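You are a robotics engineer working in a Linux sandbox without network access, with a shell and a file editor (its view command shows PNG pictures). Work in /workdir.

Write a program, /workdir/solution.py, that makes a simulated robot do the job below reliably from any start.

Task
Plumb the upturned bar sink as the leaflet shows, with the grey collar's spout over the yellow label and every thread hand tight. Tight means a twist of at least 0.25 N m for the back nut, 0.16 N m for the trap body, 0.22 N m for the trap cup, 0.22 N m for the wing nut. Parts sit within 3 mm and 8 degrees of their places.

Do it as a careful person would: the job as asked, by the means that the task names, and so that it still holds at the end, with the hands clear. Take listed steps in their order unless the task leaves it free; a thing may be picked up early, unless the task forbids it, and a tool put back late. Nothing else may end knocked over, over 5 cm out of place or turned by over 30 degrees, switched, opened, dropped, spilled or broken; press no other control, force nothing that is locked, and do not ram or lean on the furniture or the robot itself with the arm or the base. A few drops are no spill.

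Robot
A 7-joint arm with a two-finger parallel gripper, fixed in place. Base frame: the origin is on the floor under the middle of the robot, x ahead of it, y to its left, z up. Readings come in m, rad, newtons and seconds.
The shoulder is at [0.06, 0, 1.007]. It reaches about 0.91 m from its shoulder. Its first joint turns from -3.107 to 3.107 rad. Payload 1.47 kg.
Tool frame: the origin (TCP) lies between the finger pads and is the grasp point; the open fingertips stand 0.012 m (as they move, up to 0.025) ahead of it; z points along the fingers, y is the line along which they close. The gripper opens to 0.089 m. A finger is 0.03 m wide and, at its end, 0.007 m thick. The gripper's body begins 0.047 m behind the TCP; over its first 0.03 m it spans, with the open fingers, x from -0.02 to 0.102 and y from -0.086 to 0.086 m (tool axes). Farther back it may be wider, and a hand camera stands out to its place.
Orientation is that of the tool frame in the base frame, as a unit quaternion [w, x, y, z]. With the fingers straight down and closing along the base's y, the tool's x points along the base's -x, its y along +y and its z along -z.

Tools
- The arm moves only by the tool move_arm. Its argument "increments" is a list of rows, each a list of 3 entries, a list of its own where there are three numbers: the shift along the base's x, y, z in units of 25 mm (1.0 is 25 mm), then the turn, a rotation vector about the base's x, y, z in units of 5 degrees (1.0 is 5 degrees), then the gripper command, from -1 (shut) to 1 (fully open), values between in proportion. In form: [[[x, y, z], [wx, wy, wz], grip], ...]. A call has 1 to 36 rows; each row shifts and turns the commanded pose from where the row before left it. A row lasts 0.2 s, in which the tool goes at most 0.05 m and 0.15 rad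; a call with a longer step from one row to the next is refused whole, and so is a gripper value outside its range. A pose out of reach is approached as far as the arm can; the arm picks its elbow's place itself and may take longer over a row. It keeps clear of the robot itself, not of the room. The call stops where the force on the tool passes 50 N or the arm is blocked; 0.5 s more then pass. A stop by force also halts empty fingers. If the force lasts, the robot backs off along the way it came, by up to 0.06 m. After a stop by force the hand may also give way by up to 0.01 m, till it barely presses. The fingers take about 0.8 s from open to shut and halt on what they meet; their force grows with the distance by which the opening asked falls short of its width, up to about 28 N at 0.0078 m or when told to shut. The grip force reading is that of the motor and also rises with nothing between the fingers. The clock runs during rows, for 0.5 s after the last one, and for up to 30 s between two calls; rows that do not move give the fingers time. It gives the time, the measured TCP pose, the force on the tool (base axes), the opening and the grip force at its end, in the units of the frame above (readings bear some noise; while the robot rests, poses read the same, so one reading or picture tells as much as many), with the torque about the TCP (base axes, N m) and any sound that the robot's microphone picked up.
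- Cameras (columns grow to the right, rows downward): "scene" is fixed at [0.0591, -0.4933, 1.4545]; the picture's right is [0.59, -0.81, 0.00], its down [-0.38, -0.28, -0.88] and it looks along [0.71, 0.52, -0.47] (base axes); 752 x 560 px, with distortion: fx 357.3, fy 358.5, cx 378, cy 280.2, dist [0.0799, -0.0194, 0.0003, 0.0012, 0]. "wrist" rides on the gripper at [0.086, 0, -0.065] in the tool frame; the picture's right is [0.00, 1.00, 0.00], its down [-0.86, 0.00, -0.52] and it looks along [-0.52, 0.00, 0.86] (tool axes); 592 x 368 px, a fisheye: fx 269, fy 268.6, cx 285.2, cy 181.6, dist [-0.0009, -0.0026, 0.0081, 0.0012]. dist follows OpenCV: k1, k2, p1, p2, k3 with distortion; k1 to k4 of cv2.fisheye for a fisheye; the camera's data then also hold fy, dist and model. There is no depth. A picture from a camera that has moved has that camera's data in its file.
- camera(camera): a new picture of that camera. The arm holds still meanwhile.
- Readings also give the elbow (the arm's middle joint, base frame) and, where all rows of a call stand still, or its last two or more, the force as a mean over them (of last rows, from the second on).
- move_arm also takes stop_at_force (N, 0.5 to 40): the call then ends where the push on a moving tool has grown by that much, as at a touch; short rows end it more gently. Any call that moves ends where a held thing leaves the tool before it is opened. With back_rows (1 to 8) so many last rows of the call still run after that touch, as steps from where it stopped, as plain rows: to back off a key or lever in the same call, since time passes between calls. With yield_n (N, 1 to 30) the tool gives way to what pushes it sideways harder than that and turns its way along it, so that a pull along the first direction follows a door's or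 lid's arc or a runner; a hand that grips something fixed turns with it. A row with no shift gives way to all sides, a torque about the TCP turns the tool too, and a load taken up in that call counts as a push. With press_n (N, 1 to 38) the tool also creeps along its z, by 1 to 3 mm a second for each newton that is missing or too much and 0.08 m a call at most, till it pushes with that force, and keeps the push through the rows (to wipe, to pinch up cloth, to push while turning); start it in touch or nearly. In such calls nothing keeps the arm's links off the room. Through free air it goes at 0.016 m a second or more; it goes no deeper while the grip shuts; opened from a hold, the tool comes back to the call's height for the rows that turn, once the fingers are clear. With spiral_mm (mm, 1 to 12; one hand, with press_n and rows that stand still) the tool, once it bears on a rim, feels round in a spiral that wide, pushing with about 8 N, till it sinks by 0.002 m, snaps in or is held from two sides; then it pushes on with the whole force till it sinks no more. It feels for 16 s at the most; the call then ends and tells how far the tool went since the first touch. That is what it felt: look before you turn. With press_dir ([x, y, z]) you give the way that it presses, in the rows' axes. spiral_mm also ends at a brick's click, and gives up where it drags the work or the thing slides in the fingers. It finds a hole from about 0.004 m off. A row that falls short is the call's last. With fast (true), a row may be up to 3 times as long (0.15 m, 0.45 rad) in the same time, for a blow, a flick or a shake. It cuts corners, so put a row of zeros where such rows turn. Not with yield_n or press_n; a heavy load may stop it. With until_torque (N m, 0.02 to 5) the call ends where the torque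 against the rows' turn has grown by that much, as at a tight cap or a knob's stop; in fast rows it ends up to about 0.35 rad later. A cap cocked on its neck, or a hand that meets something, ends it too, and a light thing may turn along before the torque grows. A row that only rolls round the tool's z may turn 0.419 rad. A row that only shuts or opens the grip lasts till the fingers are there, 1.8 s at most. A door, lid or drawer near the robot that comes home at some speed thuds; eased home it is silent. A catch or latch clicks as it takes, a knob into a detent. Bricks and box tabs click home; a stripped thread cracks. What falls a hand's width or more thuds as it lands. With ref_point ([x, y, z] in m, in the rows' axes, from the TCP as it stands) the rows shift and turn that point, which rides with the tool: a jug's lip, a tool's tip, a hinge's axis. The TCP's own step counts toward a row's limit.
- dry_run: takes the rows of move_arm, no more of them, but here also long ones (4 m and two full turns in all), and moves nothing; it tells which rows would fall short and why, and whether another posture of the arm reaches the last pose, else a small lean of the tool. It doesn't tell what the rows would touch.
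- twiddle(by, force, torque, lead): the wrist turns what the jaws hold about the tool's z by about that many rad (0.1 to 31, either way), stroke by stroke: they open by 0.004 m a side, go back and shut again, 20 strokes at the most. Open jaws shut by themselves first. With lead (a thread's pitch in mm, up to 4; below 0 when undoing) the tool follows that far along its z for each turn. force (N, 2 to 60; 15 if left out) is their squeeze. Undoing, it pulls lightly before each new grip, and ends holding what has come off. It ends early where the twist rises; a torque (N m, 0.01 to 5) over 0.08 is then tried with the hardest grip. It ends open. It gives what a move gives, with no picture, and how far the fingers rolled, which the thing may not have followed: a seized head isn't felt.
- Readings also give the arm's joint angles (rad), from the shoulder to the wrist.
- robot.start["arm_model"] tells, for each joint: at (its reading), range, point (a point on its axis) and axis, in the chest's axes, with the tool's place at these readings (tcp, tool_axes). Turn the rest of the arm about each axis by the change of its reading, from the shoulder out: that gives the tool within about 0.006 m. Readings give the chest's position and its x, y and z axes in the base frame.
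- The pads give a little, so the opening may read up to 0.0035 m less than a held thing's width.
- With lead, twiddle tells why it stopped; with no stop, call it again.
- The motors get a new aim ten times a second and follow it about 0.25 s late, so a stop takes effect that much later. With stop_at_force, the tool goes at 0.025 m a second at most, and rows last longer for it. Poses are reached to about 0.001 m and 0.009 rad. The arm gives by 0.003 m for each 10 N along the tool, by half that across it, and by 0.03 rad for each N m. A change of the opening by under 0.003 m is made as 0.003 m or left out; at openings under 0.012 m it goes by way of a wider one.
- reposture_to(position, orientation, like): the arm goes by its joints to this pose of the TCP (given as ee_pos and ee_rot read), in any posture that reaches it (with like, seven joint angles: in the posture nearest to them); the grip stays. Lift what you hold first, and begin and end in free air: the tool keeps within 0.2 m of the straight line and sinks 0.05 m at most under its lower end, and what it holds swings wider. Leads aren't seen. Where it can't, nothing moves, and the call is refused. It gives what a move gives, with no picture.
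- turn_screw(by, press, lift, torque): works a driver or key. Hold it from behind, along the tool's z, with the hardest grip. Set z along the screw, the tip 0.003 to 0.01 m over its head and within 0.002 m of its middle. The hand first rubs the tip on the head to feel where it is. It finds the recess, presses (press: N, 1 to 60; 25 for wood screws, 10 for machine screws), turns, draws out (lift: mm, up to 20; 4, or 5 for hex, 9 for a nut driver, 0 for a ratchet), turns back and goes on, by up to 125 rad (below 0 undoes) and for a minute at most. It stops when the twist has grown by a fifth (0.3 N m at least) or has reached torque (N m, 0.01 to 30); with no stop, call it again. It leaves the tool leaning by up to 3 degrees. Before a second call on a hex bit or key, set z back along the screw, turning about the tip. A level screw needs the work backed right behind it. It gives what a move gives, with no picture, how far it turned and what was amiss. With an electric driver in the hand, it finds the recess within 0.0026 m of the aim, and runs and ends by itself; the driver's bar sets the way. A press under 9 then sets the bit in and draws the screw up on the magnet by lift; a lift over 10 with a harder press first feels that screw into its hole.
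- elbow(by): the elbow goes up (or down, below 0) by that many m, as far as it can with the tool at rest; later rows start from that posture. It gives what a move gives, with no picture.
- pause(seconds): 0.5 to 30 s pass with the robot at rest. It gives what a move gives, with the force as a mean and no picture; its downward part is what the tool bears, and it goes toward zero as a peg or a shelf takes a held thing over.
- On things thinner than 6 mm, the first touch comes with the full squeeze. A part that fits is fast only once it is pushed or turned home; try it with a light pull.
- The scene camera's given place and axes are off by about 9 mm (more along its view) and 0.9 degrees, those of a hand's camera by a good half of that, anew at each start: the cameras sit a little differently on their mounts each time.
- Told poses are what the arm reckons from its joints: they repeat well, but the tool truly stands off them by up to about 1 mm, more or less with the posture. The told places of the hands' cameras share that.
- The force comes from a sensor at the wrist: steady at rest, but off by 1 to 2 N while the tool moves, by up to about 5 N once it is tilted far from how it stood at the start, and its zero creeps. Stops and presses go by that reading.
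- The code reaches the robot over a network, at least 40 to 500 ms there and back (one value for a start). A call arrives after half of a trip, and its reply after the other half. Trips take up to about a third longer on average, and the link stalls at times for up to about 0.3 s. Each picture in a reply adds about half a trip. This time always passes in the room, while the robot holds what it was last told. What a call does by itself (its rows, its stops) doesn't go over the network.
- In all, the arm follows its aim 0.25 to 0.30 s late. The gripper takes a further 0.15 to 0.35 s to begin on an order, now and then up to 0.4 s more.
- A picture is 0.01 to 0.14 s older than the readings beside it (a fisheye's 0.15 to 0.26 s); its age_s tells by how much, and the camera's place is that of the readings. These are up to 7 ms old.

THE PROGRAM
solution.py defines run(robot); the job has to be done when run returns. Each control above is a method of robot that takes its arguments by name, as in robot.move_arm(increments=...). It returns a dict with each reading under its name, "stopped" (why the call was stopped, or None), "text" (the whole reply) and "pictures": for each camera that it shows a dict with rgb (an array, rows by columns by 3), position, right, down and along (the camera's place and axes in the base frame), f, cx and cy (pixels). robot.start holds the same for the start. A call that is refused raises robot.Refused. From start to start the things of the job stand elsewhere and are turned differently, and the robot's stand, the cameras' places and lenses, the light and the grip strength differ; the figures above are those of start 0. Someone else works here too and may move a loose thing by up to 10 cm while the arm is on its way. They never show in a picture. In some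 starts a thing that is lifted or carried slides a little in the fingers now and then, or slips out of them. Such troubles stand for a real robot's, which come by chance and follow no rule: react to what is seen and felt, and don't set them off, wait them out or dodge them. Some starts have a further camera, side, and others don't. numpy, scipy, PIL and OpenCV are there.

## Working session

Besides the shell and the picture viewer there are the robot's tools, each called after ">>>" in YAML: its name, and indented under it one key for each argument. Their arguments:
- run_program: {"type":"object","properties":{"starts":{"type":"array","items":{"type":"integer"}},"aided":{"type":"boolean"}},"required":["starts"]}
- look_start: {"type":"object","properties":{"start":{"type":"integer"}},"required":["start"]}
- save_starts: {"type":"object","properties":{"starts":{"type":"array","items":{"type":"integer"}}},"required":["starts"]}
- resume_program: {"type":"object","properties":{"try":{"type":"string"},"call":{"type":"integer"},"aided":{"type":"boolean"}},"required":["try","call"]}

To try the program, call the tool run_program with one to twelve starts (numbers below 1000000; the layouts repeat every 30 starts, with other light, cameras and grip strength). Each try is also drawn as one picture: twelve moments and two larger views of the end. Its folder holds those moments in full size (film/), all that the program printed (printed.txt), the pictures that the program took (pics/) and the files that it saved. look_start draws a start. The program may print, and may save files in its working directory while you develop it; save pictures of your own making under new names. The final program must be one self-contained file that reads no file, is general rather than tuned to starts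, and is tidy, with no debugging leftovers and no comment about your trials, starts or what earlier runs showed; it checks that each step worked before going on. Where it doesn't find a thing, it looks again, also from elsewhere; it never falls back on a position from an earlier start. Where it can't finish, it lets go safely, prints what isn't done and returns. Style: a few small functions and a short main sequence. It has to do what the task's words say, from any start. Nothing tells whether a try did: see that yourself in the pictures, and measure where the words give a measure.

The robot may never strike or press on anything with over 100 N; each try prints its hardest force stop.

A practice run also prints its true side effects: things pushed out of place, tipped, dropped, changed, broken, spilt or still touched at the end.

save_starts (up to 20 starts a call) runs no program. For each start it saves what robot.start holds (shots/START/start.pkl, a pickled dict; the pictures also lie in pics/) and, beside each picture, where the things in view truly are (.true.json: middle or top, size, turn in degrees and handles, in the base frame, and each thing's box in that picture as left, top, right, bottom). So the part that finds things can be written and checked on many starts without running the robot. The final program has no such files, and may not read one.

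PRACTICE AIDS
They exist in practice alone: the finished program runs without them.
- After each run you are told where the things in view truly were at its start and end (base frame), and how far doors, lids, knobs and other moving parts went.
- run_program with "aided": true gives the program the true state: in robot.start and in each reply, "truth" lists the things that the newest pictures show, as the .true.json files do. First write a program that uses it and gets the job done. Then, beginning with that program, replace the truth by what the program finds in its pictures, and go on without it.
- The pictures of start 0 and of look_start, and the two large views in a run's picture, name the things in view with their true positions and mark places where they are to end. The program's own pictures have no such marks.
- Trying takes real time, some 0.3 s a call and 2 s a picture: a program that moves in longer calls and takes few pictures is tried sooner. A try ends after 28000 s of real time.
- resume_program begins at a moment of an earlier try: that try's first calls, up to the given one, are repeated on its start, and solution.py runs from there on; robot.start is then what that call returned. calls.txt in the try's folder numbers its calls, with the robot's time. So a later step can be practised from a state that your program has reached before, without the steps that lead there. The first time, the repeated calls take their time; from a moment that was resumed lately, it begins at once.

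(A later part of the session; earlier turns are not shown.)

```bash
cd /workdir; cat src/1_model*; cat dev/shim.py dev/exp.py dev/start1.py dev/build.py
```

```text
"""Plumb an upturned bar sink as its leaflet shows, by the wrist camera and by touch.

Poses are 4 x 4 matrices in the base frame; lengths are in m, angles in rad.
"""
from dataclasses import dataclass, replace
from functools import partial
from itertools import product

import cv2
import numpy as np
from numpy.linalg import inv, norm
from scipy.optimize import least_squares
from scipy.spatial import ConvexHull
from scipy.spatial.transform import Rotation


class Trouble(Exception):
    """A step did not work."""


# ---------------------------------------------------------------- geometry

def frame(pos, yaw=0.0, pitch=0.0, roll=0.0):
    pose = np.eye(4)
    pose[:3, :3] = Rotation.from_euler("ZYX", [yaw, pitch, roll]).as_matrix()
    pose[:len(pos), 3] = pos
    return pose


def hand(pos, yaw, tilt=0.0, roll=0.0):
    """A tool pose: fingers down, the camera on the side of yaw, leaning back by tilt."""
    return frame(pos, yaw, -tilt, np.pi + roll)


def leaning(lean, x, z=0.0, spin=0.0):
    """The frame of a thing that has its foot at x and z, is spun about its axis and leans towards x."""
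    return frame((x, 0, z), 0, lean) @ frame((), spin)


def nudge(change):
    """The pose made of a shift and a rotation vector."""
    pose = frame(change[:3])
    pose[:3, :3] = Rotation.from_rotvec(change[3:]).as_matrix()
    return pose


def between(start, end):
    """The shift and the rotation vector that lead from one pose to another."""
    return np.r_[(end - start)[:3, 3], Rotation.from_matrix(end[:3, :3] @ start[:3, :3].T).as_rotvec()]


def raised(pose, by):
    return frame((0, 0, by)) @ pose


def carry(pose, points):
    return np.asarray(points) @ pose[:3, :3].T + pose[:3, 3]


def unit(vectors):
    return vectors / (norm(vectors, axis=-1, keepdims=True) + 1e-12)


def wrap(angle):
    return (angle + np.pi) % (2 * np.pi) - np.pi


def heading(pose):
    return np.arctan2(pose[1, 0], pose[0, 0])


def slant_of(pose):
    return np.arcsin(min(norm(pose[2, :2]), 1))


def grid(centre, reach, cell, z=0.0):
    steps = np.arange(-round(reach / cell), round(reach / cell) + 1) * cell
    x, y = np.meshgrid(steps + centre[0], steps + centre[1])
    return np.dstack([x, y, np.full_like(x, z)])


def outside(boxes, points):
    """Distance in plan from rounded boxes, each (x, y, half length, half width, rounding)."""
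    gaps = []
    for x, y, half_x, half_y, rounding in boxes:
        beyond = abs(points[..., :2] - (x, y)) - (half_x, half_y)
        gaps.append(norm(np.maximum(beyond, 0), axis=-1) + np.minimum(beyond.max(-1), 0) - rounding)
    return np.min(gaps, axis=0)


def disc(radius, x=0.0):
    return [(x, 0, 0, 0, radius)]


# An outline has one row for each point of an edge: the point, its tangent, the side that it is seen from
# and, where the point lies on the axis of a rod, the rod's radius.

UP, DOWN, OUT, IN = (0, 1), (0, -1), (1, 0), (-1, 0)


def circle(radius, z, side=UP):
    """A level circle that is seen from one side."""
    angles = np.linspace(0, 2 * np.pi, 60, endpoint=False)
    out = np.c_[np.cos(angles), np.sin(angles), 0 * angles]
    return np.hstack([radius * out + (0, 0, z), np.cross((0, 0, 1), out), side[0] * out + (0, 0, side[1]), 0 * out[:, :1]])


def line(start, end, z, count):
    start, end = np.r_[start, z], np.r_[end, z]
    return np.hstack([np.linspace(start, end, count), np.tile([*unit(end - start), 0, 0, 1, 0], (count, 1))])


def rod(start, end, radius, count):
    axis = unit(np.subtract(end, start))
    return np.array([[*point, *(side * axis), 0, 0, 0, radius] for point in np.linspace(start, end, count) for side in (1, -1)])


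def rectangle(x0, x1, half, z, corner, count):
    return np.vstack([line((x0 + corner, y), (x1 - corner, y), z, count) for y in (-half, half)]
                     + [line((x, corner - half), (x, half - corner), z, count) for x in (x0, x1)])


def ring(radius, bore, height):
    """The edges of a flat ring, as its rounded corners show them."""
    return np.vstack([circle(radius, height), circle(bore, height - 0.0004), circle(radius, 0.0003, OUT), circle(bore, 0.0005, IN)])


def flanks(radius, foot, top):
    return rod((0, 0, foot + 0.002), (0, 0, top - 0.002), radius, round((top - foot) / 0.003))


def pipe_end(radius, bore, z, side):
    return np.vstack([circle(radius, z, OUT), circle(radius, z, side), circle(bore, z, side)])


def stub(radius, end, count):
    """A pipe that sticks out of a round part."""
    return np.vstack([rod((0, 0, 0.034), (0, 0, end - 0.002), radius, count), circle(radius, end, OUT)])


def placed(outline, pose):
    rot = pose[:3, :3].T
    return np.hstack([carry(pose, outline[:, :3]), outline[:, 3:6] @ rot, outline[:, 6:9] @ rot, outline[:, 9:]])


# ---------------------------------------------------------------- the things of the job

TABLE = 0.74
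FLANGE = 0.744
RAILS = 0.756
BOWL_TOP = 0.84

# Brightness, red over blue and green over both, as logarithms against the table's colour: middle and spread.
COLOURS = {
    "table": ((0, 0, 0), (9, 0.12, 9)),
    "blue": ((0, -0.7, 0), (9, 0.3, 9)),
    "red": ((0, 1.15, -0.27), (9, 0.5, 0.14)),
    "brass": ((0, 1.35, 0.34), (9, 0.85, 0.24)),
    "yellow": ((0.2, 1.35, 0.44), (0.5, 0.5, 0.16)),
    "wood": ((0, 0.78, 0.06), (9, 0.25, 0.06)),
    "white": ((0.4, 0.3, 0), (0.7, 0.13, 0.08)),
    "steel": ((0.2, 0.27, 0), (9, 0.13, 0.08)),
    "grey": ((-0.2, 0.19, 0), (0.7, 0.09, 0.08)),
    "black": ((-0.9, 0.35, 0), (0.45, 0.3, 0.1)),
}
PALE = ("white", "steel", "grey")       # these do not stand out against the sink


@dataclass(eq=False)
class Shape:
    """How a thing looks and what room it takes, in its own frame."""
    name: str
    colour: str
    boxes: list                 # its plan
    height: float
    levels: tuple = (0,)        # heights at which the plan is looked for
    bore: float = 0.0
    period: float = 0.0         # the turn after which it looks the same, 0 if round
    outline: np.ndarray = None
    origin: float = 0.0         # height of its frame over what it lies on

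    @property
    def radius(self):
        return max(np.hypot(abs(x) + half_x, abs(y) + half_y) + rounding for x, y, half_x, half_y, rounding in self.boxes)

    def yaws(self, step):
        return np.arange(0, self.period, step) if self.period else [0]


@dataclass(eq=False)
class Part(Shape):
    """A shape that is picked up."""
    width: float = 0.0          # between the fingers
    tips: float = 0.0           # height of the fingertips in its frame
    grip_x: float = 0.0
    sides: tuple = (0,)         # 0: it is taken across its width; 1 or -1: by its wall on that side
    along: bool = False         # the fingers have to lie along its x
    spare_grips: tuple = ()     # for a tight spot, each as grip_x, the hand's turn against its x, and width
    becomes: Shape = None       # if it is not upright: what it is once the hand has tipped it
    laid: np.ndarray = None     # the frame of that in this one
    tilt: float = 0.0           # of the hand that takes it for that
    crown: np.ndarray = None    # its round top edges, if it hides the mouth that it goes on

    @property
    def soft(self):
        return 0 not in self.sides


@dataclass
class Step:
    """Where a part goes. Heights are those of the part's foot."""
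    part: Part
    post: float                 # place of the stud or the tail along the sink's x
    mouth: np.ndarray           # outline of what it goes over or into
    rim: float                  # height of that mouth
    rests: float                # where it stops when lowered
    seat: float                 # where it ends
    yaw: float = None           # its turn against the sink, if that matters
    turn: float = 0.0           # length of its thread
    twist: float = 0.0          # torque to tighten it to
    push: float = None          # opening of the fingers that push it home

    @property
    def plan(self):
        """The room that the fitted part takes in the sink's frame; one with a spout is turned half round."""
        if self.yaw is None:
            return disc(self.part.radius, self.post)
        return [(-x, -y, half_x, half_y, rounding + 0.004) for x, y, half_x, half_y, rounding in self.part.boxes]


def rubber(name, colour, bore, height):
    return Part(name, colour, disc(0.029), height, (height,), bore, outline=ring(0.029, bore, height - 0.0007),
                width=0.058, tips=0.001, sides=(1, -1))


LABEL_EDGE = rectangle(-0.069, -0.047, 0.02, 0.1002, 0.002, 10)
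FLANGE_EDGE = rectangle(-0.1147, 0.1847, 0.1147, 0.0027, 0.03, 30)
TAIL_EDGE = circle(0.01775, 0.156)
NECK_EDGE = np.vstack([circle(0.0227, 0.074), circle(0.0168, 0.074)])
BODY_EDGE = np.vstack([NECK_EDGE, circle(0.0285, 0.058, OUT), rod((0, -0.036, 0.0425), (0, -0.058, 0.0425), 0.0155, 12)])
TUBE_EDGE = np.vstack([circle(0.0159, 0.075), circle(0.01275, 0.075)])
CUP_EDGE = circle(0.0283, 0.052)

SINK = Shape("sink", "steel", [(0.035, 0, 0.135, 0.1, 0.015)], 0.004, (0.003,), period=2 * np.pi,
             outline=np.vstack([TAIL_EDGE, LABEL_EDGE, FLANGE_EDGE]))
LABEL = Shape("label", "yellow", [(-0.058, 0, 0.011, 0.02, 0)], 0.1, (0.1,))
BOWL = Shape("bowl", "steel", [(0, 0, 0.047, 0.047, 0.05)], 0.1)
REST = Shape("seal rest", "wood", [(0, 0, 0.075, 0.075, 0)], 0.004, (0.008,), period=np.pi / 2)
REST_RAILS = [(0, y, 0.07, 0.003, 0) for y in (-0.05, -0.026, 0.026, 0.05)]
LEAFLET = Shape("leaflet", "white", [(0, 0, 0.21, 0.011, 0)], 0.03, (0.01,), period=np.pi)

WASHER = Part("blue washer", "blue", disc(0.021), 0.004, (0.004,), 0.0045, outline=ring(0.0208, 0.0045, 0.0034),
              width=0.042, tips=-0.002)
DISC = Part("clamp disc", "steel", disc(0.022), 0.009, (0.001, 0.009), outline=ring(0.0216, 0.0053, 0.0089),
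            width=0.044, tips=0.002)
WING_NUT = Part("wing nut", "brass", disc(0.009) + [(0, 0, 0.02, 0.002, 0)], 0.02, (0.005, 0.015), period=np.pi,
                outline=np.vstack([ring(0.0085, 0.0049, 0.011)] + [line((0.013 * x, y), (0.019 * x, y), 0.018, 6)
                                                                   for x in (-1, 1) for y in (-0.002, 0.002)]),
                width=0.018, tips=0.004, along=True)
GASKETS = [rubber(f"{which} black gasket", "black", 0.022, 0.005) for which in ("lower", "upper")]
COLLAR = Part("overflow collar", "grey", disc(0.028) + [(0.04, 0, 0.016, 0.0085, 0)], 0.018, (0.002, 0.016), 0.022,
              period=2 * np.pi, width=0.056, tips=0.004, sides=(0, 1, -1),
              outline=np.vstack([ring(0.028, 0.0218, 0.017), placed(stub(0.0085, 0.056, 15), leaning(np.pi / 2, 0, 0.009))]))
NUT = Part("back nut", "white", disc(0.028), 0.012, (0.001, 0.012), 0.0215, outline=ring(0.028, 0.0218, 0.0109),
           width=0.056, tips=0.0025)
BODY = Part("trap body", "white", disc(0.028) + [(0, -0.04, 0.015, 0.0205, 0)], 0.074, (0.03, 0.055),
            period=2 * np.pi, outline=BODY_EDGE, width=0.0453, tips=0.061, crown=NECK_EDGE)
SEAL = rubber("red seal", "red", 0.0235, 0.004)
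TUBE = Part("dip tube", "grey", disc(0.016), 0.075, (0.002, 0.04, 0.075),
            outline=np.vstack([TUBE_EDGE, circle(0.0159, 0, OUT)]), width=0.0318, tips=0.055, crown=TUBE_EDGE)
CUP = Part("trap cup", "white", disc(0.029), 0.057, (0.002, 0.052), width=0.057, tips=0.035,
           outline=np.vstack([CUP_EDGE, circle(0.0283, 0, OUT)]), crown=CUP_EDGE)


def fallen(part, edges, lie, boxes, height, **rest):
    """A part as it lies when it is not upright; unless laid says otherwise, the hand tips it the whole way back."""
    usual = dict(period=2 * np.pi, along=True, width=part.width, becomes=part, laid=lie)
    return Part(part.name, part.colour, boxes, height, outline=placed(edges, lie), **usual | rest)


def lying_body(spin, origin=0.028):
    """The body on its side, with its spout spun by so much from straight down."""
    spout = [(0.0135, 0.045 * np.sign(spin), 0.015, 0.0155, 0)] * bool(spin)
    return fallen(BODY, WHOLE_BODY, leaning(np.pi / 2, -0.029, 0, np.pi / 2 + spin),
                  [(0, 0, 0.029, 0.028, 0), (0.037, 0, 0.008, 0.0225, 0)] + spout, 0.029,
                  origin=origin, tips=-0.011, grip_x=0.047, spare_grips=((-0.022, 0, 0.057), (0.008, np.pi / 2, 0.074)))


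def lying_wing_nut(lean, x, z):
    """The wing nut on its side, with its foot at x and z."""
    return fallen(WING_NUT, WHOLE_WING_NUT, leaning(lean, x, z, np.pi / 2), [(-0.0045, 0, 0.007, 0.009, 0), (0.003, 0, 0.006, 0.02, 0)],
                  0.022, levels=(0.009,), width=0.04, tips=0.002, grip_x=0.007, spare_grips=((-0.001, np.pi / 2, 0.021),),
                  tilt=-0.35, laid=leaning(1.57, x, z, np.pi / 2))


WHOLE_BODY = np.vstack([pipe_end(0.0227, 0.0168, 0.074, UP), flanks(0.0227, 0.06, 0.074), circle(0.0283, 0.058, OUT),
                        flanks(0.028, 0, 0.058), pipe_end(0.028, 0.022, 0, DOWN),
                        placed(stub(0.0155, 0.0605, 25), frame((0, 0, 0.0425), 0, 0, np.pi / 2))])
WHOLE_CUP = np.vstack([circle(0.025, 0.057, OUT), flanks(0.0285, 0, 0.051), pipe_end(0.0285, 0.023, 0, DOWN)])
WHOLE_TUBE = np.vstack([pipe_end(0.0159, 0.01275, 0.075, UP), flanks(0.0159, 0, 0.075), pipe_end(0.0159, 0.01275, 0, DOWN)])
WHOLE_DISC = np.vstack([pipe_end(0.0216, 0.0053, 0.009, UP), pipe_end(0.0216, 0.0053, 0, DOWN)])
WHOLE_WING_NUT = np.vstack([pipe_end(0.0085, 0.0049, 0, DOWN), circle(0.0085, 0.011, OUT)]
                           + [placed(rectangle(*span, 0.008, 0.001, 0.001, 15), frame((0, 0, 0.0116), 0, 0, -np.pi / 2))
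                              for span in ((-0.0196, -0.0077), (0.0077, 0.0196))])

LYING_BODY, STILTED_BODY = lying_body(-1.36), lying_body(0, 0.0605)
PROPPED_BODY = fallen(BODY, WHOLE_BODY, leaning(0.68, -0.028, 0.018, np.pi / 2), [(0, 0, 0.036, 0.022, 0.006)], 0.073,
                      levels=(0.033, 0.053), width=0.057, tips=0.042)
UPTURNED_BODY = fallen(BODY, WHOLE_BODY, leaning(2.72, -0.01, 0.077, np.pi / 2), disc(0.029), 0.08, levels=(0.045, 0.075),
                       width=0.057, tips=0.051, becomes=STILTED_BODY, laid=leaning(1.15, 0.002, 0.0505))
HEADSTANDING_BODY = fallen(BODY, WHOLE_BODY, leaning(np.pi, 0, 0.074), disc(0.029), 0.074, levels=(0.045, 0.074), width=0.057,
                           tips=0.053, spare_grips=((0, np.pi / 2, 0.057),), becomes=LYING_BODY, laid=leaning(1.3, 0, 0.045))
LYING_CUP = fallen(CUP, WHOLE_CUP, leaning(np.pi / 2, -0.026), [(0, 0, 0.026, 0.0285, 0), (0.028, 0, 0.003, 0.025, 0)], 0.029,
                   origin=0.0285, tips=-0.011, grip_x=0.024, spare_grips=((-0.02, 0, 0.057), (0.0025, np.pi / 2, 0.057)),
                   laid=leaning(1.38, -0.026))
UPTURNED_CUP = fallen(CUP, WHOLE_CUP, leaning(np.pi, 0, 0.057), disc(0.029), 0.057, levels=(0.057,), bore=0.02, period=0,
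                      along=False, tips=0.031, becomes=LYING_CUP, laid=leaning(1.3, 0, 0.03))
LYING_TUBE = fallen(TUBE, WHOLE_TUBE, leaning(np.pi / 2, -0.0375), [(0, 0, 0.0375, 0.016, 0)], 0.016, period=np.pi,
                    origin=0.016, tips=-0.009, grip_x=0.033, spare_grips=((0, 0, 0.0318), (0, np.pi / 2, 0.075)))
STANDING_DISC = fallen(DISC, WHOLE_DISC, leaning(np.pi / 2, -0.0045), [(0, 0, 0.0045, 0.022, 0)], 0.022, levels=(0, 0.01),
                       period=np.pi, origin=0.022, tips=-0.012, spare_grips=((-0.018, 0, 0.044),), laid=leaning(0.85, -0.014, -0.012))

# The ways in which a part may lie about, the usual one first.
FORMS = {part: [part] for part in (WASHER, SEAL, *GASKETS, NUT, COLLAR)} | {
    DISC: [DISC, STANDING_DISC],
    CUP: [CUP, LYING_CUP, UPTURNED_CUP],
    BODY: [LYING_BODY, BODY, lying_body(1.36), PROPPED_BODY, UPTURNED_BODY, HEADSTANDING_BODY, STILTED_BODY],
    WING_NUT: [WING_NUT, lying_wing_nut(2.23, -0.0075, 0.014), lying_wing_nut(1.57, -0.0095, 0.0095)],
    TUBE: [TUBE, LYING_TUBE]}

STUD = 0.145
ON_TAIL = dict(post=0, mouth=TAIL_EDGE, rim=0.896)
ON_STUD = dict(post=STUD, mouth=FLANGE_EDGE, rim=0.774)
ON_NECK = dict(post=0, mouth=placed(NECK_EDGE, frame((0, 0, 0.142))), rim=0.956)
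STEPS = [
    Step(WASHER, **ON_STUD, rests=0.747, seat=0.744, push=0.022),
    Step(DISC, **ON_STUD, rests=0.748, seat=0.748, push=0.022),
    Step(WING_NUT, **ON_STUD, rests=0.7645, seat=0.757, turn=40.0, twist=0.32),
    Step(GASKETS[0], **ON_TAIL, rests=0.896, seat=0.840, push=0.048),
    Step(COLLAR, **ON_TAIL, rests=0.845, seat=0.845, yaw=np.pi),
    Step(GASKETS[1], **ON_TAIL, rests=0.896, seat=0.863, push=0.048),
    Step(NUT, **ON_TAIL, rests=0.875, seat=0.868, turn=18.5, twist=0.36),
    Step(BODY, **ON_TAIL, rests=0.889, seat=0.882, yaw=3.22, turn=18.5, twist=0.26),
    Step(SEAL, **ON_NECK, rests=0.956, seat=0.940, push=0.051),
    Step(TUBE, **ON_NECK, rests=0.9065, seat=0.9065, push=0.02),
    Step(CUP, 0, placed(TUBE_EDGE, frame((0, 0, 0.1665))), 0.9815, rests=0.9535, seat=0.944, turn=18.5, twist=0.32),
]

import time as _time, traceback as _tb
_T={'meta':[], 'last':{}, 'n':0, 'things':[]}
_log=open('log.txt','w')
def _w(*a):
    print(*a,file=_log); _log.flush()
def _truth(shape,pose):
    c=[t for t in _T['things'] if t['name'] in shape.name or shape.name in t['name']]
    if not c: return None
    t=min(c,key=lambda t:norm(np.array(t['centre'])-pose[:3,3]) if pose is not None else -t['centre'][2])
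    return t
def _origin(t):
    c=np.array(t['centre'],float); y=np.radians(t['yaw']); u=np.array([np.cos(y),np.sin(y),0]); v=np.array([-u[1],u[0],0])
    if t['name']=='bar sink': return c-0.035*u-(0,0,0.078),y
    if t['name']=='overflow collar': return c+0.014*u-(0,0,0.009),y+np.pi
    if t['name']=='trap body': return (c-0.016*u-0.008*v,y+np.pi/2) if t['tilt']>45 else (c-0.016*v-(0,0,0.037),y+np.pi)
    return c-(0,0,t['size'][2]/2),y
def _form(k): return next((f.index(k) for f in FORMS.values() if k in f),0)
def note(tag,shape,pose,**k):
    s=f"## {tag} {shape.name} "+' '.join(f'{a}={np.round(b,2).tolist()}' for a,b in k.items())
    if tag=='fitted':
        _R.camera(camera='wrist') if _T['aided'] else None
        s+=' '+' | '.join(f"{t['name']} {t['centre']} {t['yaw']} {t['tilt']}" for t in _T['things'] if t['name'] in shape.name or t['name']=='bar sink')
        s+=f" t={_T.get('time')} n={_T['n']}"
    elif tag not in('stroke','push'):
        t=_truth(shape,pose); s+=f" at {np.round(pose[:3,3],4)} yaw {np.degrees(heading(pose)):.1f}"
        if t:
            o,y=_origin(t); s+=f" ERR {np.round(1000*(pose[:3,3]-o),1)} {np.degrees(wrap(heading(pose)-y)):.1f} tilt {t['tilt']}"
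    _w(s)
class _Spy:
    def __init__(s,r): s.r=r; s.start=r.start; s.Refused=r.Refused
    def __getattr__(s,name):
        def call(**k):
            who='>'.join(f.name for f in _tb.extract_stack()[:-1] if f.name in globals() and f.name not in('run','_run','fit','put_on','fetch','finish','_pick') or f.name in('travel','settle','survey','feel','grip','roll'))
            try: r=getattr(s.r,name)(**k)
            except s.Refused as e: _w('REFUSED',who,name,e); raise
            _T['n']+=1; _T['last']=r
            if name=='camera':
                _T['things']=r.get('truth',[]); _w(_T['n'],who,'camera')
                b=_T.get('bench'); h=b and b.held
                _T['meta'].append(dict(n=_T['n'],who=who,truth=_T['things'],mount=b and b.mount.copy(),pose=b and b.arm.pose.copy(),opening=b and b.arm.opening,white=b and b.white_point,
                    held=h and (h.part.name,_form(h.part),h.inside.copy()),poses=b and {(k.name,_form(k)):v.copy() for k,v in b.poses.items()}))
                import pickle; pickle.dump(_T['meta'],open('meta.pkl','wb'))
                return r
            _T['time']=r['time']
            w,x,y,z=r['ee_rot']; R=Rotation.from_quat([x,y,z,w]).as_matrix()
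            extra=[l for l in r['text'].split('\n') if l.split(':')[0] not in ('time','ee_pos','ee_rot','wrist_force','torque','opening','grip_force','joint angles','elbow','chest position','chest axes','mean force','stopped','joints allow a turn about the tool\'s z of') and l!=r['stopped']]
            _w(_T['n'],f"{r['time']}",who,name[:3],*[a for a in k if a in('press_n','spiral_mm')],r['ee_pos'],f"y{np.arctan2(R[1,0],R[0,0]):.2f} t{np.degrees(np.arccos(np.clip(-R[2,2],-1,1))):.0f} j{r['joint angles'][6]:.2f} F{r['wrist_force']} T{r['torque'][2]} o{r['opening']} g{r['grip_force']}",('STOP '+r['stopped'][:110]) if r['stopped'] else '',*extra)
            return r
        return call
_run=run
_init=Bench.__init__
def _i(s,arm): _init(s,arm); _T['bench']=s
Bench.__init__=_i
_pick=pick_up
def pick_up(bench,step):
    _pick(bench,step)
    if _T['aided']: _R.camera(camera='wrist'); note('took',bench.held.part,bench.arm.pose@bench.held.inside)
def print(*a,**k):
    import builtins
    builtins.print(*a,**k)
    if 'file' not in k: _w('@@',*a)
def run(robot):
    global _R
    _R=_Spy(robot); _T['aided']='truth' in robot.start
    _run(_R)
# experiment harness: appended after shim.py; defines X(robot) -> arm, and truth()
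def X(robot,width):
    global _R
    robot.start.setdefault('arm_model',START1['arm_model'])
    _R=_Spy(robot); _T['aided']=True; arm=Arm(_R); arm.width=width; return arm
def truth(*names):
    for t in _R.camera(camera='wrist').get('truth',[]):
        if t['name'] in names: _w('   TRUTH',t['name'],t['centre'],t['yaw'],t['tilt'])
START1={'arm_model': {'at': [-0.60406, -0.50684, 0.27, 2.11569, 0.1302, 1.51774, 2.76757],
               'axis': [[0.0, 0.0, 1.0], [0.568, 0.8231, 0.0], [-0.3996, 0.2757, 0.8743], [0.3555, 0.9257, -0.1295], [0.9297, -0.3645, -0.053], [0.365, 0.931, 0.0002], [0.0002, 0.0001, -1.0]],
               'point': [[0.06, 0.0, 0.0], [0.06, 0.0, 0.0], [-0.0571, 0.0808, 0.2562], [-0.0127, 0.0672, 0.2807], [0.3132, -0.0498, 0.3393], [0.3132, -0.0498, 0.3393], [0.3839, -0.0775, 0.2423]],
               'range': [[-3.05433, 3.05433], [-2.02458, 2.05949], [-3.05433, 3.05433], [-0.05236, 3.15905], [-3.05433, 3.05433], [-1.65806, 3.10669], [-3.05433, 3.05433]],
               'slides': [False, False, False, False, False, False, False],
               'tcp': [0.384, -0.0775, 0.0925],
               'tool_axes': [[-1.0, -0.0003, -0.0002], [-0.0003, 1.0, 0.0001], [0.0002, 0.0001, -1.0]]},
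 'chest axes': [[1.0, 0.0004, 0.0], [-0.0004, 1.0, 0.0], [0.0, 0.0, 1.0]],
 'chest position': [-0.0001, -0.0002, 1.007]}
import glob,sys
s=''.join(open(f).read() for f in sorted(glob.glob('/workdir/src/[0-9]_*.py')))
open('/workdir/dev/sol.py','w').write(s)
if len(sys.argv)>1:
    for f in sys.argv[2:]: s+='\n\n'+open(f).read()
    open('/workdir/solution.py','w').write(s)
```

```bash
cd /workdir; cut -c1-200 runs/053_start322/log.txt
```

```text
1 truth camera
   TRUTH bar sink [0.614, 0.149, 0.818] 166.0 0
   TRUTH wing nut [0.508, 0.175, 0.774] -46.0 0
2 293.4 grip mov [0.5084, 0.1745, 0.7934] y-0.85 t0 j1.15 F[-0.4, 0.5, 0.1] T-0.01 o0.025 g0.0 
3 294.4  mov [0.5083, 0.1749, 0.8124] y-0.85 t0 j1.16 F[-0.6, 0.2, 0.3] T-0.02 o0.025 g0.1 
4 295.4  mov [0.5087, 0.1751, 0.8145] y-0.85 t0 j1.16 F[0.0, 0.6, -0.4] T-0.02 o0.025 g0.1 
5 300.5 roll mov [0.5086, 0.1741, 0.8146] y2.29 t0 j-1.84 F[-0.3, 0.4, -0.2] T-0.01 o0.025 g0.1 
6 301.5  mov [0.508, 0.1759, 0.8145] y2.29 t0 j-1.84 F[-0.4, 0.5, -0.1] T0.0 o0.025 g0.0 
7 303.8 feel mov [0.5078, 0.1755, 0.795] y2.29 t0 j-1.83 F[-0.2, 0.8, -0.1] T0.0 o0.025 g0.1 
8 305.8 grip mov [0.5079, 0.1753, 0.7953] y2.29 t0 j-1.83 F[-1.8, -0.9, 0.1] T0.0 o0.0179 g27.9 
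9 307.9 roll mov [0.5079, 0.1753, 0.7952] y1.89 t0 j-1.45 F[-0.5, 0.4, 0.1] T0.03 o0.0179 g27.8 
10 309.9 roll mov [0.5079, 0.1753, 0.7951] y1.50 t0 j-1.08 F[-0.4, 0.9, -0.2] T0.03 o0.0179 g28.1 
11 311.6 roll mov [0.508, 0.1753, 0.7951] y1.11 t0 j-0.71 F[-0.4, 0.6, 0.0] T0.01 o0.0179 g28.1 
12 313.6 roll mov [0.508, 0.1753, 0.795] y0.72 t0 j-0.34 F[-0.3, 0.2, -0.1] T0.01 o0.0179 g28.3 
13 316.4 roll mov [0.5081, 0.1753, 0.7949] y0.33 t0 j0.04 F[0.1, 0.3, -0.2] T0.01 o0.0179 g27.3 
14 318.5 roll mov [0.5081, 0.1752, 0.7948] y-0.06 t0 j0.41 F[-0.3, 0.5, 0.0] T0.04 o0.0179 g28.0 
15 320.9 roll mov [0.5081, 0.1752, 0.7947] y-0.46 t0 j0.76 F[0.5, 0.6, -0.3] T-0.02 o0.0179 g28.2 
16 322.5 roll mov [0.5079, 0.1751, 0.7946] y-0.84 t0 j1.12 F[0.0, 0.9, -1.3] T0.02 o0.0179 g28.1 
17 truth camera
   TRUTH bar sink [0.614, 0.149, 0.818] 166.0 0
   TRUTH wing nut [0.508, 0.175, 0.774] 134.0 0
18 325.6 grip mov [0.5078, 0.1756, 0.7951] y-0.84 t0 j1.13 F[-0.3, 0.6, 0.0] T0.0 o0.025 g0.1 
19 326.6  mov [0.5074, 0.1752, 0.814] y-0.84 t0 j1.14 F[-0.2, 0.3, -0.3] T0.0 o0.025 g0.1 
20 331.6 roll mov [0.5083, 0.1754, 0.8146] y2.29 t0 j-1.86 F[-0.1, 0.2, 0.0] T0.0 o0.025 g0.1 
21 332.7  mov [0.5081, 0.1757, 0.8145] y2.29 t0 j-1.86 F[-0.2, 0.3, 0.2] T0.0 o0.025 g0.0 
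22 334.9 feel mov [0.5077, 0.1752, 0.7949] y2.29 t0 j-1.85 F[0.0, 0.5, -0.2] T0.0 o0.025 g0.1 
23 336.8 grip mov [0.5076, 0.1753, 0.7952] y2.29 t0 j-1.85 F[-0.7, 0.3, -0.1] T0.0 o0.0179 g25.4 
24 348.3 roll mov [0.5078, 0.1751, 0.7945] y-0.84 t0 j1.08 F[1.3, 1.1, 0.1] T0.0 o0.0179 g25.4 
25 truth camera
   TRUTH bar sink [0.614, 0.149, 0.818] 166.0 0
   TRUTH wing nut [0.508, 0.175, 0.773] -45.0 0
26 351.4 grip mov [0.5078, 0.1751, 0.7954] y-0.84 t0 j1.08 F[-0.2, 0.6, -0.4] T0.01 o0.025 g0.0 
27 352.4  mov [0.5073, 0.1754, 0.8132] y-0.84 t0 j1.10 F[-0.5, 0.8, -0.1] T-0.01 o0.025 g0.0 
28 357.5 roll mov [0.5078, 0.176, 0.8139] y2.30 t0 j-1.89 F[-0.6, -0.1, -0.7] T-0.02 o0.025 g0.1 
29 358.5  mov [0.508, 0.1757, 0.814] y2.30 t0 j-1.89 F[-0.4, 0.3, -0.6] T0.0 o0.025 g0.1 
30 360.8 feel mov [0.5077, 0.1753, 0.7953] y2.30 t0 j-1.88 F[-0.5, 0.4, -0.1] T0.0 o0.025 g0.0 
31 362.6 grip mov [0.5076, 0.1752, 0.7954] y2.30 t0 j-1.88 F[-0.9, 0.0, 0.3] T0.0 o0.0179 g25.4 
32 375.0 roll mov [0.508, 0.1748, 0.7948] y-0.84 t0 j1.07 F[1.2, 1.0, 0.1] T0.0 o0.0179 g25.4 
33 truth camera
   TRUTH bar sink [0.615, 0.149, 0.818] 166.0 0
   TRUTH wing nut [0.508, 0.175, 0.772] 135.0 0
34 378.1 grip mov [0.5076, 0.1754, 0.7951] y-0.84 t0 j1.07 F[-0.5, 0.5, 0.0] T0.01 o0.025 g0.1 
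35 379.1  mov [0.5074, 0.1749, 0.8141] y-0.84 t0 j1.09 F[-0.6, 0.6, -0.2] T0.01 o0.025 g0.0 
36 380.2  mov [0.5087, 0.1762, 0.8134] y-0.85 t0 j1.11 F[-0.4, 0.1, -0.5] T-0.01 o0.025 g0.0 
37 385.3 roll mov [0.5085, 0.1761, 0.8131] y2.30 t0 j-1.91 F[-0.7, 0.2, 0.0] T0.0 o0.025 g0.1 
38 386.3  mov [0.5087, 0.1762, 0.8133] y2.30 t0 j-1.91 F[-0.3, 0.3, -0.2] T0.0 o0.025 g0.1 
39 388.5 feel mov [0.5079, 0.1757, 0.7937] y2.30 t0 j-1.92 F[-0.1, 0.4, -0.2] T0.0 o0.025 g0.0 
40 390.7 grip mov [0.5074, 0.1756, 0.7937] y2.30 t0 j-1.92 F[-3.0, -0.5, -0.2] T0.01 o0.0179 g25.2 
41 393.6 roll mov [0.5083, 0.1762, 0.7938] y1.58 t0 j-1.23 F[-0.9, 0.9, -0.3] T-0.02 o0.0179 g25.2 STOP stopped in row 9: the torque grew by the amount asked; the commanded pose is now the measured on
42 truth camera
   TRUTH bar sink [0.615, 0.149, 0.818] 166.0 0
   TRUTH wing nut [0.508, 0.175, 0.772] 95.0 0
43 395.5 roll mov [0.5083, 0.1762, 0.7937] y1.56 t0 j-1.21 F[-0.3, 0.7, -0.3] T0.03 o0.0179 g25.5 
44 396.9 roll mov [0.5084, 0.1762, 0.7937] y1.53 t0 j-1.18 F[-0.3, 0.5, 0.4] T0.02 o0.0179 g25.3 
45 398.4 roll mov [0.5084, 0.1762, 0.7937] y1.49 t0 j-1.15 F[0.1, 0.1, -0.2] T0.03 o0.0179 g25.9 
46 399.9 roll mov [0.5084, 0.1762, 0.7937] y1.46 t0 j-1.12 F[0.5, 0.5, -0.5] T0.01 o0.0179 g25.5 
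47 401.3 roll mov [0.5084, 0.1762, 0.7937] y1.43 t0 j-1.09 F[-1.0, 0.3, 0.2] T0.03 o0.0179 g25.5 
48 402.7 roll mov [0.5084, 0.1762, 0.7937] y1.40 t0 j-1.06 F[-0.4, 0.3, -0.1] T0.03 o0.0179 g26.0 
49 404.1 roll mov [0.5087, 0.1761, 0.7937] y1.37 t0 j-1.03 F[-0.5, 0.7, -0.2] T0.02 o0.0179 g25.0 
50 405.5 roll mov [0.5086, 0.1761, 0.7937] y1.34 t0 j-1.00 F[2.5, 0.2, -0.2] T0.03 o0.0179 g25.3 
51 407.0 roll mov [0.5086, 0.1761, 0.7937] y1.32 t0 j-0.98 F[2.3, 0.1, 0.1] T0.04 o0.0179 g25.4 
52 408.4 roll mov [0.5086, 0.1761, 0.7937] y1.28 t0 j-0.95 F[2.3, -0.1, -0.3] T0.03 o0.0179 g25.5 
53 409.8 roll mov [0.5086, 0.1762, 0.7937] y1.25 t0 j-0.92 F[1.6, 1.9, -0.1] T0.04 o0.0179 g25.5 
54 411.3 roll mov [0.5086, 0.1762, 0.7937] y1.23 t0 j-0.89 F[-2.6, 0.5, 2.2] T0.04 o0.0179 g25.4 
55 412.8 roll mov [0.5087, 0.1762, 0.7938] y1.20 t0 j-0.87 F[2.6, 0.8, 0.0] T-0.02 o0.0179 g25.1 
56 414.2 roll mov [0.5088, 0.176, 0.7939] y1.16 t0 j-0.84 F[2.9, 2.0, -0.1] T0.04 o0.0179 g24.9 
57 415.7 roll mov [0.5088, 0.176, 0.7939] y1.13 t0 j-0.81 F[3.1, 2.0, 0.1] T0.03 o0.0179 g25.4 
58 417.1 roll mov [0.5088, 0.176, 0.7939] y1.11 t0 j-0.79 F[2.4, 0.9, 0.0] T0.04 o0.0179 g24.8 
59 418.5 roll mov [0.5088, 0.1759, 0.7939] y1.07 t0 j-0.76 F[2.4, 1.2, 0.1] T0.03 o0.0179 g24.6 
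60 420.0 roll mov [0.5088, 0.176, 0.7939] y1.04 t0 j-0.72 F[2.3, 0.3, -0.3] T0.03 o0.0179 g25.6 
61 421.4 roll mov [0.5089, 0.1759, 0.7939] y1.01 t0 j-0.70 F[2.8, 0.5, 0.0] T0.04 o0.0179 g25.3 
62 422.8 roll mov [0.5088, 0.1759, 0.7939] y0.99 t0 j-0.67 F[2.5, 0.2, -0.3] T0.04 o0.0179 g24.9 
63 424.2 roll mov [0.5088, 0.1759, 0.7939] y0.96 t0 j-0.64 F[2.7, -0.1, 0.1] T0.03 o0.0179 g25.1 
64 425.7 roll mov [0.5088, 0.1759, 0.7939] y0.92 t0 j-0.61 F[2.5, 0.3, 0.1] T0.03 o0.0179 g25.1 
65 427.1 roll mov [0.5089, 0.176, 0.7939] y0.89 t0 j-0.58 F[2.6, 0.7, -0.5] T0.04 o0.0179 g25.2 
66 428.5 roll mov [0.5089, 0.1759, 0.7938] y0.86 t0 j-0.55 F[2.4, 0.9, -0.3] T0.04 o0.0179 g25.1 
67 429.9 roll mov [0.5089, 0.1759, 0.7938] y0.83 t0 j-0.53 F[2.5, 0.8, -0.2] T0.04 o0.0179 g25.1 
68 truth camera
   TRUTH bar sink [0.615, 0.149, 0.818] 166.0 0
   TRUTH wing nut [0.508, 0.175, 0.772] 55.0 0
69 432.2 grip mov [0.5081, 0.1764, 0.7939] y0.83 t0 j-0.52 F[-0.4, 0.5, -0.5] T0.01 o0.025 g0.0 
70 433.4  mov [0.5076, 0.176, 0.8339] y0.83 t0 j-0.50 F[-0.1, 0.2, -0.5] T0.0 o0.025 g0.2 
71 truth camera
   TRUTH bar sink [0.615, 0.149, 0.818] 166.0 0
   TRUTH wing nut [0.508, 0.175, 0.772] 55.0 0
```

```bash
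cd /workdir; cat src/4_bench*; 
```

```text
# ---------------------------------------------------------------- what lies where

SURVEY_HEIGHT = 1.04
SURVEY = [(0.45, 0, -0.45), (0.45, 0, 0.25), (0.45, 0, 0.9),            # radius, tilt, bearing
          (0.62, 0.54, 0.95), (0.62, 0.54, 0.48), (0.62, 0.54, 0), (0.62, 0.54, -0.5)]
CALIBRATION = [(0, -0.05, 0, 1.0), (-2, 0, 0.06, 1.0), (-2, 0, 0, 0.95),  # turn, ahead, aside, height
               (0, 0, 0, 0.95), (2, 0, 0, 0.95), (2, 0, -0.06, 1.0)]
AREA = (0.6, 0.1), 0.69
RAMP = 1.5          # rise over run of a carried part's way


class Bench:
    """The things on the table, as the wrist camera last showed them."""

    def __init__(self, arm):
        self.arm, self.mount = arm, np.zeros(6)
        self.poses, self.loose = {}, list(FORMS)
        self.in_vain, self.missed = [], []      # places without the part of this step; places and yaws of failed grips
        self.before, self.after = [], []        # views of the sink from before that part was taken and since it was lost
        self.stack = [(BOWL.boxes, BOWL_TOP), (disc(0.021), ON_TAIL["rim"]), (disc(0.004, STUD), ON_STUD["rim"])]
        self.top, self.turned = ON_TAIL["rim"], 0.0
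        self.views = self.white_point = self.bare = self.held = None

    def cruise(self, hang=0.025):
        """A height of the TCP at which something that hangs from it passes over everything."""
        return self.top + hang + 0.05

    def post(self, step, z):
        return carry(self.poses[SINK], (step.post, 0, z - TABLE))

    def form(self, part):
        """The form in which a part lies there, or None."""
        return next((form for form in FORMS[part] if form in self.poses), None)

    def look(self):
        return View(self.arm.robot.camera(camera="wrist")["pictures"]["wrist"], self.mount)

    def look_round(self, offset=0.0):
        self.views = []
        for radius, tilt, bearing in SURVEY:
            pos = carry(frame(self.arm.pivots[0, :2], bearing + offset), (radius, 0, max(SURVEY_HEIGHT, self.cruise())))
            self.arm.travel(hand(pos, bearing + offset, tilt), pos[2])
            self.views.append(self.look())
        self.white_point, points = table_tone(self.views), grid(*AREA, 0.01, TABLE)
        bare = cv2.erode(likeness(self.views, self.white_point, "table", points), np.ones((11, 11), np.uint8)) > 0.5
        self.bare = points[bare]

    def look_at_sink(self):
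        """Views of the sink from three sides."""
        arm, place, views = self.arm, self.poses[SINK][:3, 3], []
        arm.travel(arm.way_up(hand(place + (0, 0, 0.2), arm.bearing(place) - 2.1), SURVEY_HEIGHT + 0.02)[-1], self.cruise())
        for turn in (-2.1, -2.1, 0):
            views.append(self.look())
            arm.roll(turn)
        return views

    def calibrate(self):
        """Learn how the camera sits on its mount from pictures of the sink."""
        sink, views = self.poses[SINK], []
        for turn, ahead, aside, z in CALIBRATION:
            yaw = self.arm.bearing(sink[:3, 3]) + turn
            self.arm.travel(hand(carry(frame(sink[:2, 3], yaw), (ahead, -aside, z)), yaw), z)
            views.append(self.look())
        marks = np.vstack([TAIL_EDGE, LABEL_EDGE])
        seen = np.concatenate([trace(view, marks, sink, 0.03)[0][:2, 3] for view in views])
        terms = np.vstack([np.c_[np.eye(2), -view.pose[:2, :2]] for view in views])
        sink[:2, 3], self.mount[:2] = np.split(np.linalg.lstsq(terms, seen, rcond=None)[0], 2)
        sink, share = refine(views, marks, sink, PLAN + YAW + MOUNT, (0.006, 0.004, 0.002))
        if share < 0.65:
            self.mount[:] = 0
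            raise Trouble("the sink's edges do not fit the pictures")
        self.poses[SINK] = refine(views, SINK.outline, sink, PLAN + YAW + MOUNT, (0.004, 0.002, 0.0012))[0]
        note("calibrated", SINK, self.poses[SINK], share=share)

    def matcher(self, views, shape, on_sink):
        """How a shape is told from its ground: by its colour or, if it is pale and on the sink, by the change it made."""
        if on_sink and shape.colour in PALE:
            return partial(matches, partial(novelty, self.before, self.after), replace(shape, bore=0), surround=0.3)
        return partial(matches, partial(likeness, views, self.white_point, shape.colour), shape)

    def search(self, shape, weight, ground=TABLE, area=AREA, cell=0.003, also=None):
        """The best place for a shape in the last look round: its score and pose."""
        points, yaws = grid(*area, cell, ground + shape.origin), shape.yaws(0.05 if cell > 0.004 else 0.1)
        scores = sum(self.matcher(self.views, s, ground in (FLANGE, BOWL_TOP))(points, yaws) for s in (shape, also) if s)
        return best_match(scores * weight(points), points, yaws)

    def gap(self, shape, points):
        return outside(shape.boxes, carry(inv(self.poses[shape]), points))

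    def find_sink(self):
        score, pose = self.search(SINK, lambda p: 1, cell=0.006, also=LABEL)
        if score < 0.3:
            raise Trouble("the sink is not in sight")
        self.poses[SINK] = refine(self.views, SINK.outline, pose, PLAN + YAW, (0.008, 0.004, 0.002))[0]

    def find_furniture(self):
        """The leaflet, turned so that it leans away along its y, and the seal rest."""
        leaflet = self.search(LEAFLET, lambda p: (self.gap(SINK, p) > 0.01) & (p[..., 0] > 0.6), cell=0.006)[1]
        self.poses[LEAFLET] = leaflet @ frame((), np.pi * (leaflet[0, 1] < 0))
        earlier, self.poses[REST] = self.poses.get(REST), self.search(REST, lambda p: 1)[1]
        if earlier is not None:
            self.turn_rest(heading(earlier))

    def turn_rest(self, rails):
        rest = self.poses[REST]
        self.poses[REST] = rest @ frame((), np.round((rails - heading(rest)) / (np.pi / 2)) * np.pi / 2)

    def grounds(self, form, lost):
        """Where a form may lie, each as a height, an area and a weight for the places in it."""
        def off(boxes, points):
            return outside(boxes, carry(inv(self.poses[SINK]), points))

        yield TABLE, AREA, lambda p: (self.gap(REST, p) > 0) & (self.gap(SINK, p) > 0.008 * (not lost))
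        if lost or form.height < 0.006:
            yield RAILS, (self.poses[REST][:2, 3], 0.18), lambda p: self.gap(REST, p) < 0
        if lost:
            area, stud = (self.poses[SINK][:2, 3], 0.3), disc(0.015, STUD)
            marks = disc(0.03) + LABEL.boxes * (form.colour == "brass")
            yield FLANGE, area, lambda p: (self.gap(SINK, p) < 0.005) & (off(BOWL.boxes, p) > 0.005) & (off(stud, p) > 0)
            yield BOWL_TOP, area, lambda p: (off(BOWL.boxes, p) < -0.015) & (off(marks, p) > 0.005)

    def inland(self, points):
        """How far places lie from the edge of the table."""
        sides = ConvexHull(self.bare[:, :2]).equations
        return 0.05 - (points[..., :2] @ sides[:, :2].T + sides[:, 2]).max(-1)

    def free(self, points):
        """Whether places lie over the table, within reach, before the leaflet and away from the parts found so far."""
        behind = carry(inv(self.poses[LEAFLET]), points)
        hidden = (abs(behind[..., 0]) < 0.22) & (behind[..., 1] > 0)
        taken = np.any([self.gap(shape, points) < 0.008 for shape in self.poses if shape not in (SINK, REST)], axis=0)
        return (self.inland(points) > -0.008) & ~hidden & ~taken & (norm(points[..., :2] - self.arm.pivots[0, :2], axis=-1) < 0.9)

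    def find(self, forms, trust, lost=False):
        """Note the likeliest form and place of a part, if there is one."""
        options = [(*self.search(form, lambda p: self.free(p) * trust(p) * weight(p), ground, area), form)
                   for form in forms for ground, area, weight in self.grounds(form, lost)]
        score, pose, form = max(options, key=lambda option: option[0])
        note("survey", form, pose, score=score, form=forms.index(form))
        if score > 0.15 * trust(pose[:3, 3]):
            self.poses[form] = pose

    def find_parts(self, lost):
        """Find the loose parts but a lost one. Those that had a place come first and are rather looked for there."""
        known = {part: (form, self.poses.pop(form)[:3, 3]) for part in self.loose if (form := self.form(part))}
        for part in sorted(self.loose, key=lambda part: part not in known):
            form, place = known.get(part, (FORMS[part][0], 0))
            if part is not lost:
                self.find([form], lambda p: 1 + 0.7 * (norm((p - place)[..., :2], axis=-1) < 0.012))

    def promise(self, points):
        """How likely places are to hold a lost part: less at the table's edge and where it has been looked for in vain."""
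        looks = sum(norm((points - place)[..., :2], axis=-1) < 0.03 for place in self.in_vain)
        return 0.6 ** looks * np.clip(0.5 + 25 * self.inland(points), 0.5, 1)

    def find_lost(self, part):
        """Look for a part in every form and also on top of things."""
        self.poses.pop(self.form(part), None)
        self.find(FORMS[part], self.promise, True)
        return self.form(part)

    def survey(self, offset, lost):
        self.look_round(offset)
        self.find_sink()
        if not self.mount.any():
            self.calibrate()
        first = REST not in self.poses
        self.find_furniture()
        self.find_parts(lost)
        self.after = self.look_at_sink() if lost and self.before else []
        if first and all(part in self.poses for part in GASKETS):
            between = self.poses[GASKETS[0]] - self.poses[GASKETS[1]]
            self.turn_rest(np.arctan2(between[1, 3], between[0, 3]))

    def locate(self, part):
        """Look closely at a part under the hand: in which form and where does it lie?"""
        view, thought = self.look(), self.form(part)
        pose = self.poses.pop(thought)
        gap = self.gap(SINK, pose[:3, 3])
        on_sink, ground = self.after and gap < 0.015, max(pose[2, 3] - thought.origin, FLANGE if gap < 0 else TABLE)
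        options = [(*recognise(view, self.matcher([view], form, on_sink), form, pose[:2, 3], ground), form) for form in FORMS[part]]
        score, share, pose, form = max(options, key=lambda o: o[0] * o[1] ** 3 * (1.2 if o[3] is thought else 1))
        note("locate", form, pose, score=score, share=share, slant=np.degrees(slant_of(pose)), form=FORMS[part].index(form), all=[o[:2] for o in options])
        if share < 0.35 or score * share < 0.06:
            raise Trouble("it is not where it was seen")
        self.poses[form] = pose

    def track_sink(self, view, mouth):
        """Follow the sink's small shifts by the mouth that the next part goes on."""
        sink = trace(view, mouth, self.poses[SINK], 0.008)[0]
        sink = refine([view], np.vstack([mouth, LABEL_EDGE]), sink, PLAN + YAW, (0.003, 0.002))[0]
        sink, share = refine([view], mouth, sink, PLAN + YAW, (0.001, 0.001))
        note("track", SINK, sink, share=share)
        if share < 0.25:
            raise Trouble("the sink is not where it was seen")
        self.poses[SINK] = sink

    def obstacles(self, but):
        """Upright prisms, each as a pose, a plan and the height of its top."""
        prisms = [(self.poses[SINK], boxes, top) for boxes, top in self.stack if SINK not in but]
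        prisms += [(self.poses[REST], REST_RAILS, RAILS)] * (REST not in but)
        prisms += [(self.poses[LEAFLET], [(0, 0.016 * k, 0.21, 0.012, 0)], TABLE + 0.023 * (k + 1)) for k in range(12)
                   if LEAFLET not in but]
        return prisms + [(pose, shape.boxes, pose[2, 3] + shape.height) for shape, pose in self.poses.items() if shape not in but]

    def clearance(self, balls, but=(), ground=TABLE):
        """The least gap between some balls and the things that stand higher than a ground; the table counts for all
        but the fingers."""
        over_table = (balls[:, 2] - balls[:, 3] - TABLE)[balls[:, 3] > 0.02]
        gaps = [prism_gap(balls, pose, boxes, top) for pose, boxes, top in self.obstacles(but) if top > ground + 0.002]
        return min(over_table.min(initial=1), *gaps)

    def headroom(self, balls):
        """How far some balls have to rise to pass over the things near them, with a ramp before each."""
        tops = [TABLE]
        for pose, boxes, top in self.obstacles([LEAFLET]):
            side = outside(boxes, carry(inv(pose), balls[:, :3])) - balls[:, 3]
            tops.append(top - RAMP * np.maximum(side - 0.035, 0))
        return max(np.max(top - balls[:, 2] + balls[:, 3]) for top in tops) + 0.022

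    def open_places(self):
        """Bare places on the table that the upright hand reaches; first those that are near, roomy and off the edge."""
        radius = norm(self.bare[:, :2] - self.arm.pivots[0, :2], axis=-1)
        points = self.bare[(radius > 0.36) & (radius < 0.68) & (np.round(100 * self.bare[:, :2]) % 3 == 0).all(1)]
        room = np.min([outside(boxes, carry(inv(pose), points)) for pose, boxes, _ in self.obstacles(())], axis=0)
        worth = np.minimum(room, 0.1) + 0.4 * np.minimum(self.inland(points), 0.2) - 0.2 * norm(points - self.arm.pose[:3, 3], axis=1)
        return [points[i] for i in np.argsort(-worth) if room[i] > 0.055]


def prism_gap(balls, pose, boxes, top):
    side, above = outside(boxes, carry(inv(pose), balls[:, :3])), balls[:, 2] - top
    return np.min(np.where((side > 0) & (above > 0), np.hypot(side, above), np.maximum(side, above)) - balls[:, 3])
```

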